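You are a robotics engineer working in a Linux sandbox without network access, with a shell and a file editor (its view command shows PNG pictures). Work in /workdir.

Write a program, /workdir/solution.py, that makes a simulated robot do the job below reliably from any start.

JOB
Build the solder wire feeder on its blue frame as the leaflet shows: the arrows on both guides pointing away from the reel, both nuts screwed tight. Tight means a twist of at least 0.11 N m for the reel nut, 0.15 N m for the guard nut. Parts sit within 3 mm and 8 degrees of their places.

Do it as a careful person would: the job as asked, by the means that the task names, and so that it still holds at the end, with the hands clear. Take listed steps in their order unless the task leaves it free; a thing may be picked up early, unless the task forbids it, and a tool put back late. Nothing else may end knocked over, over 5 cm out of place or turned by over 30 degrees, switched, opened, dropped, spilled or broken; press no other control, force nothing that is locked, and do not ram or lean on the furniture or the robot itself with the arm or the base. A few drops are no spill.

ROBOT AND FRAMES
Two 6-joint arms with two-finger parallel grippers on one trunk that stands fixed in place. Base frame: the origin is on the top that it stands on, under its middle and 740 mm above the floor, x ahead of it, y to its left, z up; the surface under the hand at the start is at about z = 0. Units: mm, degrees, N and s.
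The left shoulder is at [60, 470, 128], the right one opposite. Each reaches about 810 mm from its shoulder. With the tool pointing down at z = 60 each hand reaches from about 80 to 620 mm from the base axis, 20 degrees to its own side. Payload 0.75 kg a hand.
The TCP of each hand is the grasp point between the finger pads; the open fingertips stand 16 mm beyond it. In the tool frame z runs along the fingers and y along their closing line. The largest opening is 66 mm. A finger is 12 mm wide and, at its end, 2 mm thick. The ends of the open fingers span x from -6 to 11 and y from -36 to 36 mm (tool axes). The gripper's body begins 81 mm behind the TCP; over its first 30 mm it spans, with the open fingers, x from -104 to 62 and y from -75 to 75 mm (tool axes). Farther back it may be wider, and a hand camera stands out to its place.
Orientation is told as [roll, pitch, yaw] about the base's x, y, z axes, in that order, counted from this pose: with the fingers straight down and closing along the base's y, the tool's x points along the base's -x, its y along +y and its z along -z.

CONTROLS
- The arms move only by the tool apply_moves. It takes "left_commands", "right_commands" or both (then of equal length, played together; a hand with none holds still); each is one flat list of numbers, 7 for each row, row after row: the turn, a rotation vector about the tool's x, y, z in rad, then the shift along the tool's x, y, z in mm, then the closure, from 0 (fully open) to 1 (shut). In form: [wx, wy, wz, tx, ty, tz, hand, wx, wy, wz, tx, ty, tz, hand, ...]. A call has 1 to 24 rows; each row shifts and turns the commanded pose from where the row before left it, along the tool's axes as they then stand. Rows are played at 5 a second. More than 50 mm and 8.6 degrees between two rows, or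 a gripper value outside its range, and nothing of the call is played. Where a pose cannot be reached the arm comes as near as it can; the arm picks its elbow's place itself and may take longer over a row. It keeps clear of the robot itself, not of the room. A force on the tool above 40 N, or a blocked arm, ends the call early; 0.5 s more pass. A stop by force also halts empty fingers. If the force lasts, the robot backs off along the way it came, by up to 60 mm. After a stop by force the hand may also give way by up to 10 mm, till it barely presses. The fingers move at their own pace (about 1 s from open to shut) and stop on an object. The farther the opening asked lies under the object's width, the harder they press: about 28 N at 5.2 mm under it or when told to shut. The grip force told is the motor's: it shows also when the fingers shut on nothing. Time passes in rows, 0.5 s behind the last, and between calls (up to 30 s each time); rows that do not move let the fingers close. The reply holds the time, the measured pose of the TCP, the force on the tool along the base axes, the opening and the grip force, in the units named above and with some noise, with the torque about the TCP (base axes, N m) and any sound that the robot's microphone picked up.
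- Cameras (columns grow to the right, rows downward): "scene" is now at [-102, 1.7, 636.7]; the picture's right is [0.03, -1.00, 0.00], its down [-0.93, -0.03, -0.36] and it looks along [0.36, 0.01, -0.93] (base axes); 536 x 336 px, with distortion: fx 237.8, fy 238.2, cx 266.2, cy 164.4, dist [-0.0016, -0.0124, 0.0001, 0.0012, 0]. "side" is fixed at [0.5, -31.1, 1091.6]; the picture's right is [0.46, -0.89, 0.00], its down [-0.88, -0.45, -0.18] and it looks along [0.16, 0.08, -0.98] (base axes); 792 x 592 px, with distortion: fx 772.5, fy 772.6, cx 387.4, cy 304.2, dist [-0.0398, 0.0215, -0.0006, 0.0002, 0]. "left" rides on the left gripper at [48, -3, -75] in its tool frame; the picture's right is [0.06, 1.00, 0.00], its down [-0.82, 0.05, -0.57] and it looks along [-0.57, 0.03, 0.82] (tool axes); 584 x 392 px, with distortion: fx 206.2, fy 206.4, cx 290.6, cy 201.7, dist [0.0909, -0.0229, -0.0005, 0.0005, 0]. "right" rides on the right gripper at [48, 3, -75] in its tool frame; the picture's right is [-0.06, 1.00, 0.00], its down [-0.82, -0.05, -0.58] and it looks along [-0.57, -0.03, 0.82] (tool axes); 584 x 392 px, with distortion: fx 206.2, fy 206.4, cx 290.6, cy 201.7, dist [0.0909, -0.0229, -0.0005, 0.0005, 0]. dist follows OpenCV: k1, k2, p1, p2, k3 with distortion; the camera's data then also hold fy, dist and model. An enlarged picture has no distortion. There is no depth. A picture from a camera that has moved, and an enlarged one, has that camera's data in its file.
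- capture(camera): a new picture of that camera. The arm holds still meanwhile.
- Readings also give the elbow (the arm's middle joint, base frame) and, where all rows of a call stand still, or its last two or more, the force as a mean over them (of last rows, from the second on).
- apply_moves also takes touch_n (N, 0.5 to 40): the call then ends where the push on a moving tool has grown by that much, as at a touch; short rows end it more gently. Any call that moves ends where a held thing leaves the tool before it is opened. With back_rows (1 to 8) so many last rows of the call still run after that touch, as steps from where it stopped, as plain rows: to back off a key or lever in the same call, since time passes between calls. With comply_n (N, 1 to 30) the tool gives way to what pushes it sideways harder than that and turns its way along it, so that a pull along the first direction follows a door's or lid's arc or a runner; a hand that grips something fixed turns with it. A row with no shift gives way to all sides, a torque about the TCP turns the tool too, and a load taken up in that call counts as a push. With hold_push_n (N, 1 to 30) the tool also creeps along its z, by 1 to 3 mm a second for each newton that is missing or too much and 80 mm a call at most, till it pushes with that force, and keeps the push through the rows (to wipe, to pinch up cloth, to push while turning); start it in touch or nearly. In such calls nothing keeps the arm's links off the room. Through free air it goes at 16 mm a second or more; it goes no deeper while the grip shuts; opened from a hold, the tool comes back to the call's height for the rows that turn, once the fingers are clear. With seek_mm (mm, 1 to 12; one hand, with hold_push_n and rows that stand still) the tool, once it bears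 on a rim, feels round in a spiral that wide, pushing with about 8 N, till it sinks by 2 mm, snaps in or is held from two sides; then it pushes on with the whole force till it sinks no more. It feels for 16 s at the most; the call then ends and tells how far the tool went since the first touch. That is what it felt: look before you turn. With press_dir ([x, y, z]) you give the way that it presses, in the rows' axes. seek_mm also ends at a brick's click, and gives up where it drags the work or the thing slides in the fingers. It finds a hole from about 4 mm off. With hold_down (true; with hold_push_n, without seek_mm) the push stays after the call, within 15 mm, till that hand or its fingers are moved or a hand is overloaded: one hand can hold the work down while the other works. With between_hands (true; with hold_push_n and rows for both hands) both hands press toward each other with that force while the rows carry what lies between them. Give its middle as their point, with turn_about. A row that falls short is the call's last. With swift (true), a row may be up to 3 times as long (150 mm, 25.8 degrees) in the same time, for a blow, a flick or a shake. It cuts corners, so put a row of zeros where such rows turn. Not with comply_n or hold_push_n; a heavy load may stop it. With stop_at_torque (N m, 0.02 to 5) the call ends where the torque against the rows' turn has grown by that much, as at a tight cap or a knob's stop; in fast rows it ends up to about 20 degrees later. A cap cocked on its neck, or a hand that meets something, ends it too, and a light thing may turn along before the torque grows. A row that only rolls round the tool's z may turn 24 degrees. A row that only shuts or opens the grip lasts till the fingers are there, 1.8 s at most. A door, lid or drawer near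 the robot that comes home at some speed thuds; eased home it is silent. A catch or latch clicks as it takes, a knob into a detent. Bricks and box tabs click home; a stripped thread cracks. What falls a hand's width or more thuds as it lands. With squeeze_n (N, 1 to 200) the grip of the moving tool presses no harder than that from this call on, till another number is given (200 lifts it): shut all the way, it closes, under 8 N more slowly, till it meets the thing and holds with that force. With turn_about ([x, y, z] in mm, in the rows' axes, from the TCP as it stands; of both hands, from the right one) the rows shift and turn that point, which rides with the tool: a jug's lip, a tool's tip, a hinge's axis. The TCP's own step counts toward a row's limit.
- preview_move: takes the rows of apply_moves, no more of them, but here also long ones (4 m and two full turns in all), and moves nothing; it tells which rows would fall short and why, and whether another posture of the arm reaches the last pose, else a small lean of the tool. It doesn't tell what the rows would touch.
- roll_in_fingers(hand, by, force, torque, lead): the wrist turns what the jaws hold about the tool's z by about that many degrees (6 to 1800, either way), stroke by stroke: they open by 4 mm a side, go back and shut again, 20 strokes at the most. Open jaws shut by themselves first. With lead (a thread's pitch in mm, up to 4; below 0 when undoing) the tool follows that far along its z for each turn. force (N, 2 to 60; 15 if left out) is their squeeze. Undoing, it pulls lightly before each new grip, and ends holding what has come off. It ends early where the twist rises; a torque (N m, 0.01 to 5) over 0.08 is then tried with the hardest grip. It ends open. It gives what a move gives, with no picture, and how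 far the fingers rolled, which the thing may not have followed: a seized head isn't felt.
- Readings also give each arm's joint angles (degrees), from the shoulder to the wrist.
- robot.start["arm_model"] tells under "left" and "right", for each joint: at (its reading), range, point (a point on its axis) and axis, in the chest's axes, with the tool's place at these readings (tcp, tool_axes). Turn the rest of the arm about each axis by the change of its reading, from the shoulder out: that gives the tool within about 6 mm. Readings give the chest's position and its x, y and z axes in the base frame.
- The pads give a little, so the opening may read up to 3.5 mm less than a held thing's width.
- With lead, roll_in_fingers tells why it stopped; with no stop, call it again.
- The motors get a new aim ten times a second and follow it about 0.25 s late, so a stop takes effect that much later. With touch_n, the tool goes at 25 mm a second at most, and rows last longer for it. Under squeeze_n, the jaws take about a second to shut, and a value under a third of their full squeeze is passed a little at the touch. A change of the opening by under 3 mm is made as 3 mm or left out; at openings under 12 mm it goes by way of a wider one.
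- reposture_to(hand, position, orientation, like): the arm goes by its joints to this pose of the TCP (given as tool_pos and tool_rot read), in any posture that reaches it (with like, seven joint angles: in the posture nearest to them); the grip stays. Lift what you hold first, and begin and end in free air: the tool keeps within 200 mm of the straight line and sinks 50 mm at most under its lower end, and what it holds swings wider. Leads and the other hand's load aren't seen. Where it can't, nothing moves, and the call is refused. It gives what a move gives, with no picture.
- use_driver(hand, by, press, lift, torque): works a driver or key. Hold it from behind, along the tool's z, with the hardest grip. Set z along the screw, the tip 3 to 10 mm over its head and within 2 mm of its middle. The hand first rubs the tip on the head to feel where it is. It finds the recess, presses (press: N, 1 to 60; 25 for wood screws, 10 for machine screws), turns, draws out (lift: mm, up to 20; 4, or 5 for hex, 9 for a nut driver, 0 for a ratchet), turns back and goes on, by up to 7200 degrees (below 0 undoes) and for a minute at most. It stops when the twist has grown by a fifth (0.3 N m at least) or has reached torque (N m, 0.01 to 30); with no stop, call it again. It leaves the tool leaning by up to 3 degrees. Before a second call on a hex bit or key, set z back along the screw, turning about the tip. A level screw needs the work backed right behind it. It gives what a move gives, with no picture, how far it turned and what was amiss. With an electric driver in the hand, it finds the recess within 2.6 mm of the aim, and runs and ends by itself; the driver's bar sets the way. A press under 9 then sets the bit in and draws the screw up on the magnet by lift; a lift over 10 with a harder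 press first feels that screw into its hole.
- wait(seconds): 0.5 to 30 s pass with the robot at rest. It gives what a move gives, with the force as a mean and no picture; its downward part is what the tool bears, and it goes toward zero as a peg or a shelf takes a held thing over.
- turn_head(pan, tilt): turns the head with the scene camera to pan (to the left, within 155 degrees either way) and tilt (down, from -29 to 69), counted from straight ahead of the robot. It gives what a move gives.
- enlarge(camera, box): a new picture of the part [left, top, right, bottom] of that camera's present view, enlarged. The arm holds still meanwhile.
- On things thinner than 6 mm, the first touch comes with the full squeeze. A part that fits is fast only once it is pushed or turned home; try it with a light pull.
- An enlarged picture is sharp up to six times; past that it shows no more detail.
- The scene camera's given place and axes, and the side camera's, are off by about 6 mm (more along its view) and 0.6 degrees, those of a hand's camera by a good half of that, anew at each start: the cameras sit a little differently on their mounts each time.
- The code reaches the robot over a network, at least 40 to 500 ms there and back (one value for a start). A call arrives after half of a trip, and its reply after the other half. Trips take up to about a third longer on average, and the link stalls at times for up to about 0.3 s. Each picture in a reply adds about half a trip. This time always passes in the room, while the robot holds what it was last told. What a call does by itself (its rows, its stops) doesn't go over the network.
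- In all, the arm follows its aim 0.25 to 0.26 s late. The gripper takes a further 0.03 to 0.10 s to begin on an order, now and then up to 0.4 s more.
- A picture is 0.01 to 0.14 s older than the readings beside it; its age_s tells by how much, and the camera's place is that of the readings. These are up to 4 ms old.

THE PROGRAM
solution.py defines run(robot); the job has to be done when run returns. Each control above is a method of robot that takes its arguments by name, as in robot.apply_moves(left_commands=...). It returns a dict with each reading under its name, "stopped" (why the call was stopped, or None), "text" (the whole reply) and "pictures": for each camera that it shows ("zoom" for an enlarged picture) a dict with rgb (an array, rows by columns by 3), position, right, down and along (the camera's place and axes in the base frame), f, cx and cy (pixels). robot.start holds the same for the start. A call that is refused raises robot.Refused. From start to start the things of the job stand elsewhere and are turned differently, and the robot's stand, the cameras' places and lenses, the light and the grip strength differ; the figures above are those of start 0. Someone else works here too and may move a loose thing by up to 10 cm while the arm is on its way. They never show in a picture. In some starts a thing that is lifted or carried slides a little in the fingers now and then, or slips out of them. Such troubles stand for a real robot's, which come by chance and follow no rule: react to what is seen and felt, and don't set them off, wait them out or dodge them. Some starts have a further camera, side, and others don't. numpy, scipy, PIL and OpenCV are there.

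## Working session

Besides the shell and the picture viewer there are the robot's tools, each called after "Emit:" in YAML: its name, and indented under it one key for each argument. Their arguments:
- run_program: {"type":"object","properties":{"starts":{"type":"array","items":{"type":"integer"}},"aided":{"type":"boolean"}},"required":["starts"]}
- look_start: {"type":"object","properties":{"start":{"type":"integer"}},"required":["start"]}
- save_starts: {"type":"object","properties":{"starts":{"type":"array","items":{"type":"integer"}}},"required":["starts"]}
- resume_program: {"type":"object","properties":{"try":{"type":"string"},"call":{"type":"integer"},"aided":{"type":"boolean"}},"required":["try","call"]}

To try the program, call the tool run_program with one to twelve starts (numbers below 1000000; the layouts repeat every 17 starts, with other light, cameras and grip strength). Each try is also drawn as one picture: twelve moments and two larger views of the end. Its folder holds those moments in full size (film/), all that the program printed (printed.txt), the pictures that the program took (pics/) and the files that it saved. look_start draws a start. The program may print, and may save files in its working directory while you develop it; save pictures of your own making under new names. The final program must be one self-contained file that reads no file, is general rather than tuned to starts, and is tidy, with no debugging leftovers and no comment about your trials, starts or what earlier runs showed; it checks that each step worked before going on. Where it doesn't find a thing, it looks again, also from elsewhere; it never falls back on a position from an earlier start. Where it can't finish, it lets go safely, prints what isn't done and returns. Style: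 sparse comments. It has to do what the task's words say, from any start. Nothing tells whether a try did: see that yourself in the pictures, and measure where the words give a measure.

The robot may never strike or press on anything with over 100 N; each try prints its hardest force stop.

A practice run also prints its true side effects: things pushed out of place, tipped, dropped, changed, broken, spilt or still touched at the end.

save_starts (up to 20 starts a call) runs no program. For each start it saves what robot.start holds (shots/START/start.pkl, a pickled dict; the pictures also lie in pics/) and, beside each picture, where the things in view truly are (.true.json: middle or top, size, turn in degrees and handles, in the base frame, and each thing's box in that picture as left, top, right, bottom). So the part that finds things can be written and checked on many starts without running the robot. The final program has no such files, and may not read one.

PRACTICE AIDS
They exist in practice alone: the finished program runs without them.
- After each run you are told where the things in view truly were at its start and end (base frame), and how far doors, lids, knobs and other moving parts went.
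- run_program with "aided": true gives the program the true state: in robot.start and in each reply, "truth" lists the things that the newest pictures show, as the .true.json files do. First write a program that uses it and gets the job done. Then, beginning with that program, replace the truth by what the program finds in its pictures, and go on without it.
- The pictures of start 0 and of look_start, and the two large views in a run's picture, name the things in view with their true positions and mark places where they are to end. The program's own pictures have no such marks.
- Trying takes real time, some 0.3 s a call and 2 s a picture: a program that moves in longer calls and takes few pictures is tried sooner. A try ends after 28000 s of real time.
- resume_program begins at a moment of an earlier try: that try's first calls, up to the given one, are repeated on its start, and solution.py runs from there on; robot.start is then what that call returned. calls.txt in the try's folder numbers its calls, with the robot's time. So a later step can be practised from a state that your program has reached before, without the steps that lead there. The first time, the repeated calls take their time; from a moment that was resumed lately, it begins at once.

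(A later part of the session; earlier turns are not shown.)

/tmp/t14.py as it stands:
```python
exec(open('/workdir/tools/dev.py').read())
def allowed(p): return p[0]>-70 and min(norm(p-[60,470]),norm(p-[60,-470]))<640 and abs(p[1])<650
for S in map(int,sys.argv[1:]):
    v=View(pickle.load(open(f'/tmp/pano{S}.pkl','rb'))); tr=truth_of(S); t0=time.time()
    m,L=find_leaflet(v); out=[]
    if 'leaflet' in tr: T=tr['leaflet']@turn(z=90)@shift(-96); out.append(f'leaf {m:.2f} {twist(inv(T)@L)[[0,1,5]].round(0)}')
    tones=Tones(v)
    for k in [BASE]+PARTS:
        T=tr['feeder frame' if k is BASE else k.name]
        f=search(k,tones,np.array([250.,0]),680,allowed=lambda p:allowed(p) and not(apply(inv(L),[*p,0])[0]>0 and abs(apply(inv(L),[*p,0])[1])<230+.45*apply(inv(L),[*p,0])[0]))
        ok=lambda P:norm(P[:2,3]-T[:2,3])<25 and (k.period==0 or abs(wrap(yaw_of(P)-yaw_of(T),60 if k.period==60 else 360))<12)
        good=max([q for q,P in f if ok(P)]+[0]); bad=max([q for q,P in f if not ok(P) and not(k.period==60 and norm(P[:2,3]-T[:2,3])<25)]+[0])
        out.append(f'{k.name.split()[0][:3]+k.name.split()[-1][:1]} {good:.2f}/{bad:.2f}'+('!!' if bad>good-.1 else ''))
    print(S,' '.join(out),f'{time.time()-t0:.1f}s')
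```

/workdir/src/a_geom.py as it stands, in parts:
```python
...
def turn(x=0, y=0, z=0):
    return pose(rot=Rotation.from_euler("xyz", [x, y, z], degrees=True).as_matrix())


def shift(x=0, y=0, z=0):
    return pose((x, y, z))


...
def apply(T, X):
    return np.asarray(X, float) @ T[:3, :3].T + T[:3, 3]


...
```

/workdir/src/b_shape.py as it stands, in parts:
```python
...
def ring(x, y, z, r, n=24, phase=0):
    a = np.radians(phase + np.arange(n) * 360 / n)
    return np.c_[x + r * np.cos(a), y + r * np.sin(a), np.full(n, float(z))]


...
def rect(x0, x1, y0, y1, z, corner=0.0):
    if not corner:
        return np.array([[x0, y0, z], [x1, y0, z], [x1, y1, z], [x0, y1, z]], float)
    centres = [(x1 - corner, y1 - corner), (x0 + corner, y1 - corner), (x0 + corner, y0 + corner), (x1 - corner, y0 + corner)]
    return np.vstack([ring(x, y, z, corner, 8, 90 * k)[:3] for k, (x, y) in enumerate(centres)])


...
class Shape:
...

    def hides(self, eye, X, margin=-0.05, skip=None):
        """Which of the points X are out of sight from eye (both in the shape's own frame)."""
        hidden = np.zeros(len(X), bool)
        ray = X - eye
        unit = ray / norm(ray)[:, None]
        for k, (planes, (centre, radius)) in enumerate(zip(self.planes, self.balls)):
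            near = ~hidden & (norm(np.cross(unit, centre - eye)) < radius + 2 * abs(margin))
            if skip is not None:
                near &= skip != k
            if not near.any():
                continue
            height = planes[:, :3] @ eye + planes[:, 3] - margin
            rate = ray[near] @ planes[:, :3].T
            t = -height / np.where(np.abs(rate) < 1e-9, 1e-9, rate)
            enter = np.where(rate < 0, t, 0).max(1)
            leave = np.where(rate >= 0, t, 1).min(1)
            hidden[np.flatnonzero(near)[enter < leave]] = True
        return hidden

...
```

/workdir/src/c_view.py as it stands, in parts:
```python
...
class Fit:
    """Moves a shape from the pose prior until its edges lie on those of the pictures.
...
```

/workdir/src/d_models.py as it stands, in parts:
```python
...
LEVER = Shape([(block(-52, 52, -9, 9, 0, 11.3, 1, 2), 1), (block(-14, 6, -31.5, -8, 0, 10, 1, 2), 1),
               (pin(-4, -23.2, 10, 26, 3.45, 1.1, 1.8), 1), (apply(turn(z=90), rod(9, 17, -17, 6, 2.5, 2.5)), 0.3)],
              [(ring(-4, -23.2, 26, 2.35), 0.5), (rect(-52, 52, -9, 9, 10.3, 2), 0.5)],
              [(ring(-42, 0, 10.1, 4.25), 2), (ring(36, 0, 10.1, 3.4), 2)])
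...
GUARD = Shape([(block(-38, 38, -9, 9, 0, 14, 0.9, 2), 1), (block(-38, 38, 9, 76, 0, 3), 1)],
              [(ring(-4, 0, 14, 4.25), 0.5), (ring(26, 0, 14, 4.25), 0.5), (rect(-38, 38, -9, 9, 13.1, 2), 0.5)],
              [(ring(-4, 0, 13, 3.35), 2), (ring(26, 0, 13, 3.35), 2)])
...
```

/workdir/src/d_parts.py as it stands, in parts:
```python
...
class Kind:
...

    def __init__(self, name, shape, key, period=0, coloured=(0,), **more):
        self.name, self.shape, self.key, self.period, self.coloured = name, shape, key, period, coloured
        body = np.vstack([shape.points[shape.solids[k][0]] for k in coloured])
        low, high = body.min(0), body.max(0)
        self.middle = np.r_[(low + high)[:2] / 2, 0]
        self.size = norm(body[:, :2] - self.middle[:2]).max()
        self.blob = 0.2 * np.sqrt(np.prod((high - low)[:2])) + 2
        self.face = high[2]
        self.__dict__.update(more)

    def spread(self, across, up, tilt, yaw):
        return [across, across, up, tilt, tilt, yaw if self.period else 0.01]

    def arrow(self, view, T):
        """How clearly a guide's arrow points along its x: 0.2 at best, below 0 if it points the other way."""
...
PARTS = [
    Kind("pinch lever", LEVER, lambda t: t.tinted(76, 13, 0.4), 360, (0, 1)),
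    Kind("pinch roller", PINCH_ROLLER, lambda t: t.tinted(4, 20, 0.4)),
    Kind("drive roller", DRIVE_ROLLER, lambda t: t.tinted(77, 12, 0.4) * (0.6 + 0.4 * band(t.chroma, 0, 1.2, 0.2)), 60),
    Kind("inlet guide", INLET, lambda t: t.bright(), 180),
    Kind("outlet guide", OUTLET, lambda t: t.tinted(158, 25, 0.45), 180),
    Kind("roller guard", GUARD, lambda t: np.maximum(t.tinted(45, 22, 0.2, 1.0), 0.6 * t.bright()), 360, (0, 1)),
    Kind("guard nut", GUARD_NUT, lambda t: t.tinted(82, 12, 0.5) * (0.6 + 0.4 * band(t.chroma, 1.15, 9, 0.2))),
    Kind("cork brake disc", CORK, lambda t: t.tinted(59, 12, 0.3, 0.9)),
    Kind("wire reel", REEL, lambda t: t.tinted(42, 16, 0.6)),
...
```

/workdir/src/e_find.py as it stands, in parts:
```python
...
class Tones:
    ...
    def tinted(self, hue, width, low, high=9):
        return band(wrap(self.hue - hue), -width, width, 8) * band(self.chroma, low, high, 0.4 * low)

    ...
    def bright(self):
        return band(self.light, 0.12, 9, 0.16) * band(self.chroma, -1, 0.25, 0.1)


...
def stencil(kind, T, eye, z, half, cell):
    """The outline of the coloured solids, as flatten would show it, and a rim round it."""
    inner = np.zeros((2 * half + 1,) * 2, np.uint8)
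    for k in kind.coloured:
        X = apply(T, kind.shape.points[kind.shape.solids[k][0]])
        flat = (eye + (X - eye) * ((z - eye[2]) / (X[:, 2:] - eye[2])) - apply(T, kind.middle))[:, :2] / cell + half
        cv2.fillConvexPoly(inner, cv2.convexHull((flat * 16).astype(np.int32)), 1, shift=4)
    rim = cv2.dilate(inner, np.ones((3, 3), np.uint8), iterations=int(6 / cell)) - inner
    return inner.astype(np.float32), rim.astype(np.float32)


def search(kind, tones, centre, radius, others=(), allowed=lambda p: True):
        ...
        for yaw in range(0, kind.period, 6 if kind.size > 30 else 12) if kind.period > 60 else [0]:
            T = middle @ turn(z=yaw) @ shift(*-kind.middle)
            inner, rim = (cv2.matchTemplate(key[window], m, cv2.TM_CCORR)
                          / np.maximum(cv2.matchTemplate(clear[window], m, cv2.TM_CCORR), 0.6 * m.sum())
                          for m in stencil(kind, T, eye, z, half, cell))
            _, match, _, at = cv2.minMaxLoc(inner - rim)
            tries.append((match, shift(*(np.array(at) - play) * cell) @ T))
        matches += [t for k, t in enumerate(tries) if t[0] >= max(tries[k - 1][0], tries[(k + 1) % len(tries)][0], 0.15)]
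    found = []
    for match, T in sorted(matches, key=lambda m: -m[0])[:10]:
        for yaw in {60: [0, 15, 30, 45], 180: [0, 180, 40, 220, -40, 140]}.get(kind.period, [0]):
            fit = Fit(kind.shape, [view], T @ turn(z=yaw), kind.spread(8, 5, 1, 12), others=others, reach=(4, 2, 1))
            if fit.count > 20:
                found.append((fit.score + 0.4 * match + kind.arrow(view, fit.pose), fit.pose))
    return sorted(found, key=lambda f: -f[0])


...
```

View /tmp/a.png

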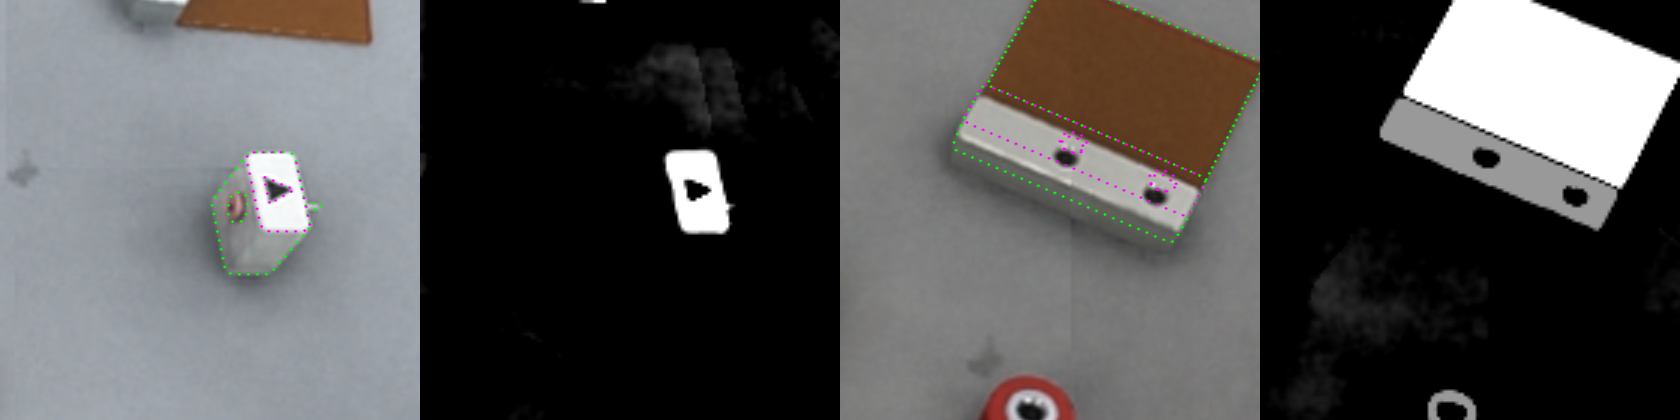

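```bash
cd /workdir; python3 - <<'EOF'
p='src/e_find.py'; s=open(p).read()
s=s.replace("""    for k in kind.coloured:
        X = apply(T, kind.shape.points[kind.shape.solids[k][0]])
""","""    for patch in kind.patches:
        X = apply(T, patch)
""").replace("The outline of the coloured solids","The outline of the coloured patches")
s=s.replace("""    found = []
    for match, T in sorted(matches, key=lambda m: -m[0])[:10]:
        for yaw in {60: [0, 15, 30, 45], 180: [0, 180, 40, 220, -40, 140]}.get(kind.period, [0]):
            fit = Fit(kind.shape, [view], T @ turn(z=yaw), kind.spread(8, 5, 1, 12), others=others, reach=(4, 2, 1))
            if fit.count > 20:
                found.append((fit.score + 0.4 * match + kind.arrow(view, fit.pose), fit.pose))
    return sorted(found, key=lambda f: -f[0])
""","""
    def rated(match, T):
        T = shift(z=kind.base - T[2, 3]) @ T
        fit = Fit(kind.shape, [view], T, kind.spread(8, 5, 1, 12), others=others, reach=(4, 2, 1))
        return (fit.score + 0.4 * match + kind.arrow(view, fit.pose)) * (fit.count > 20), fit.pose, match

    turns = {60: [0, 15, 30, 45], 180: [0, 180]}.get(kind.period, [0])
    found = [rated(m, T @ turn(z=yaw)) for m, T in sorted(matches, key=lambda m: -m[0])[:10] for yaw in turns]
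    for _, T, match in sorted(found, key=lambda f: -f[0])[:2]:
        found += [rated(match, T @ shift(*step)) for step in ring(0, 0, 0, 4, 6)]
    return [f[:2] for f in sorted(found, key=lambda f: -f[0])]
""")
open(p,'w').write(s)
p='src/d_parts.py'; s=open(p).read()
s=s.replace("coloured=(0,), **more","patches=None, **more").replace("""        self.name, self.shape, self.key, self.period, self.coloured = name, shape, key, period, coloured
        body = np.vstack([shape.points[shape.solids[k][0]] for k in coloured])
""","""        self.name, self.shape, self.key, self.period = name, shape, key, period
        self.patches = patches or [shape.solid(0)]
        body = np.vstack(self.patches)
""").replace("""t.tinted(76, 13, 0.4), 360, (0, 1))""","t.tinted(76, 13, 0.4), 360, [LEVER.solid(0), LEVER.solid(1)])").replace("t.bright(), 180)","t.bright(), 180, [rect(-8, 8, -15, 15, 28)])").replace("0.6 * t.bright()), 360, (0, 1))","0.6 * t.bright()), 360,\n         [rect(-38, 38, -9, 9, 14), GUARD.solid(1)])").replace("t.tinted(59, 12, 0.3, 0.9))","t.tinted(59, 12, 0.3, 0.9), 0, [ring(0, 0, 11, 21)])")
open(p,'w').write(s)
p='src/b_shape.py'; s=open(p).read()
s=s.replace("    def hides(self","    def solid(self, k):\n        return self.points[self.solids[k][0]]\n\n    def hides(self")
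open(p,'w').write(s)
EOF
python3 /tmp/t14.py 18 19 20 21 22 23 24 25 26
```

```text
18 leaf 0.33 [-15.  -9.   0.] fraf 0.96/0.67 pinl 1.00/0.68 pinr 1.11/0.45 drir 1.03/0.74 inlg 1.31/0.76 outg 1.18/0.58 rolg 1.03/0.61 guan 1.04/0.84 cord 1.15/0.37 wirr 1.12/0.33 reen 1.18/0.55 12.4s
19 fraf 0.87/0.61 pinl 1.00/0.72 pinr 0.97/0.50 drir 0.96/0.62 inlg 1.24/0.92 outg 1.19/0.61 rolg 0.98/0.61 guan 1.00/0.77 cord 1.07/0.35 wirr 1.09/0.29 reen 1.13/0.62 11.5s
20 fraf 0.89/0.64 pinl 1.08/0.73 pinr 1.05/0.50 drir 0.96/0.73 inlg 1.27/0.78 outg 1.19/0.59 rolg 1.06/0.65 guan 1.03/0.72 cord 1.13/0.34 wirr 1.07/0.30 reen 1.03/0.52 11.9s
21 leaf 0.27 [-3. -3. -1.] fraf 0.88/0.64 pinl 1.02/0.72 pinr 1.02/0.45 drir 0.99/0.70 inlg 1.24/0.87 outg 1.24/0.62 rolg 1.03/0.63 guan 1.02/0.80 cord 1.12/0.35 wirr 1.06/0.26 reen 1.14/0.54 10.3s
22 leaf 0.31 [-15.   1.  -1.] fraf 0.84/0.59 pinl 0.99/0.70 pinr 1.09/0.51 drir 0.98/0.71 inlg 1.31/0.74 outg 1.29/0.66 rolg 1.07/0.68 guan 1.10/0.78 cord 1.12/0.33 wirr 1.04/0.19 reen 1.19/0.57 11.1s
23 leaf 0.25 [  8. -10.   0.] fraf 0.93/0.69 pinl 0.91/0.66 pinr 1.09/0.48 drir 0.90/0.71 inlg 1.31/0.80 outg 1.19/0.63 rolg 1.06/0.61 guan 1.08/0.74 cord 1.08/0.31 wirr 1.06/0.34 reen 1.03/0.55 9.9s
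24 fraf 0.92/0.66 pinl 1.02/0.70 pinr 0.99/0.50 drir 0.93/0.71 inlg 1.32/0.69 outg 1.26/0.63 rolg 1.05/0.65 guan 1.13/0.76 cord 1.11/0.37 wirr 1.06/0.32 reen 1.14/0.58 11.8s
25 leaf 0.30 [-13.  -5.   0.] fraf 0.92/0.61 pinl 1.01/0.66 pinr 1.04/0.44 drir 0.91/0.68 inlg 1.23/0.66 outg 1.16/0.54 rolg 1.05/0.63 guan 0.97/0.66 cord 1.13/0.33 wirr 1.07/0.28 reen 1.04/0.54 11.1s
26 leaf 0.29 [-9. -7.  1.] fraf 0.91/0.65 pinl 1.09/0.77 pinr 1.12/0.50 drir 1.03/0.68 inlg 1.34/0.82 outg 1.21/0.61 rolg 1.04/0.55 guan 1.17/0.83 cord 1.17/0.36 wirr 1.14/0.31 reen 1.19/0.61 12.0s
```

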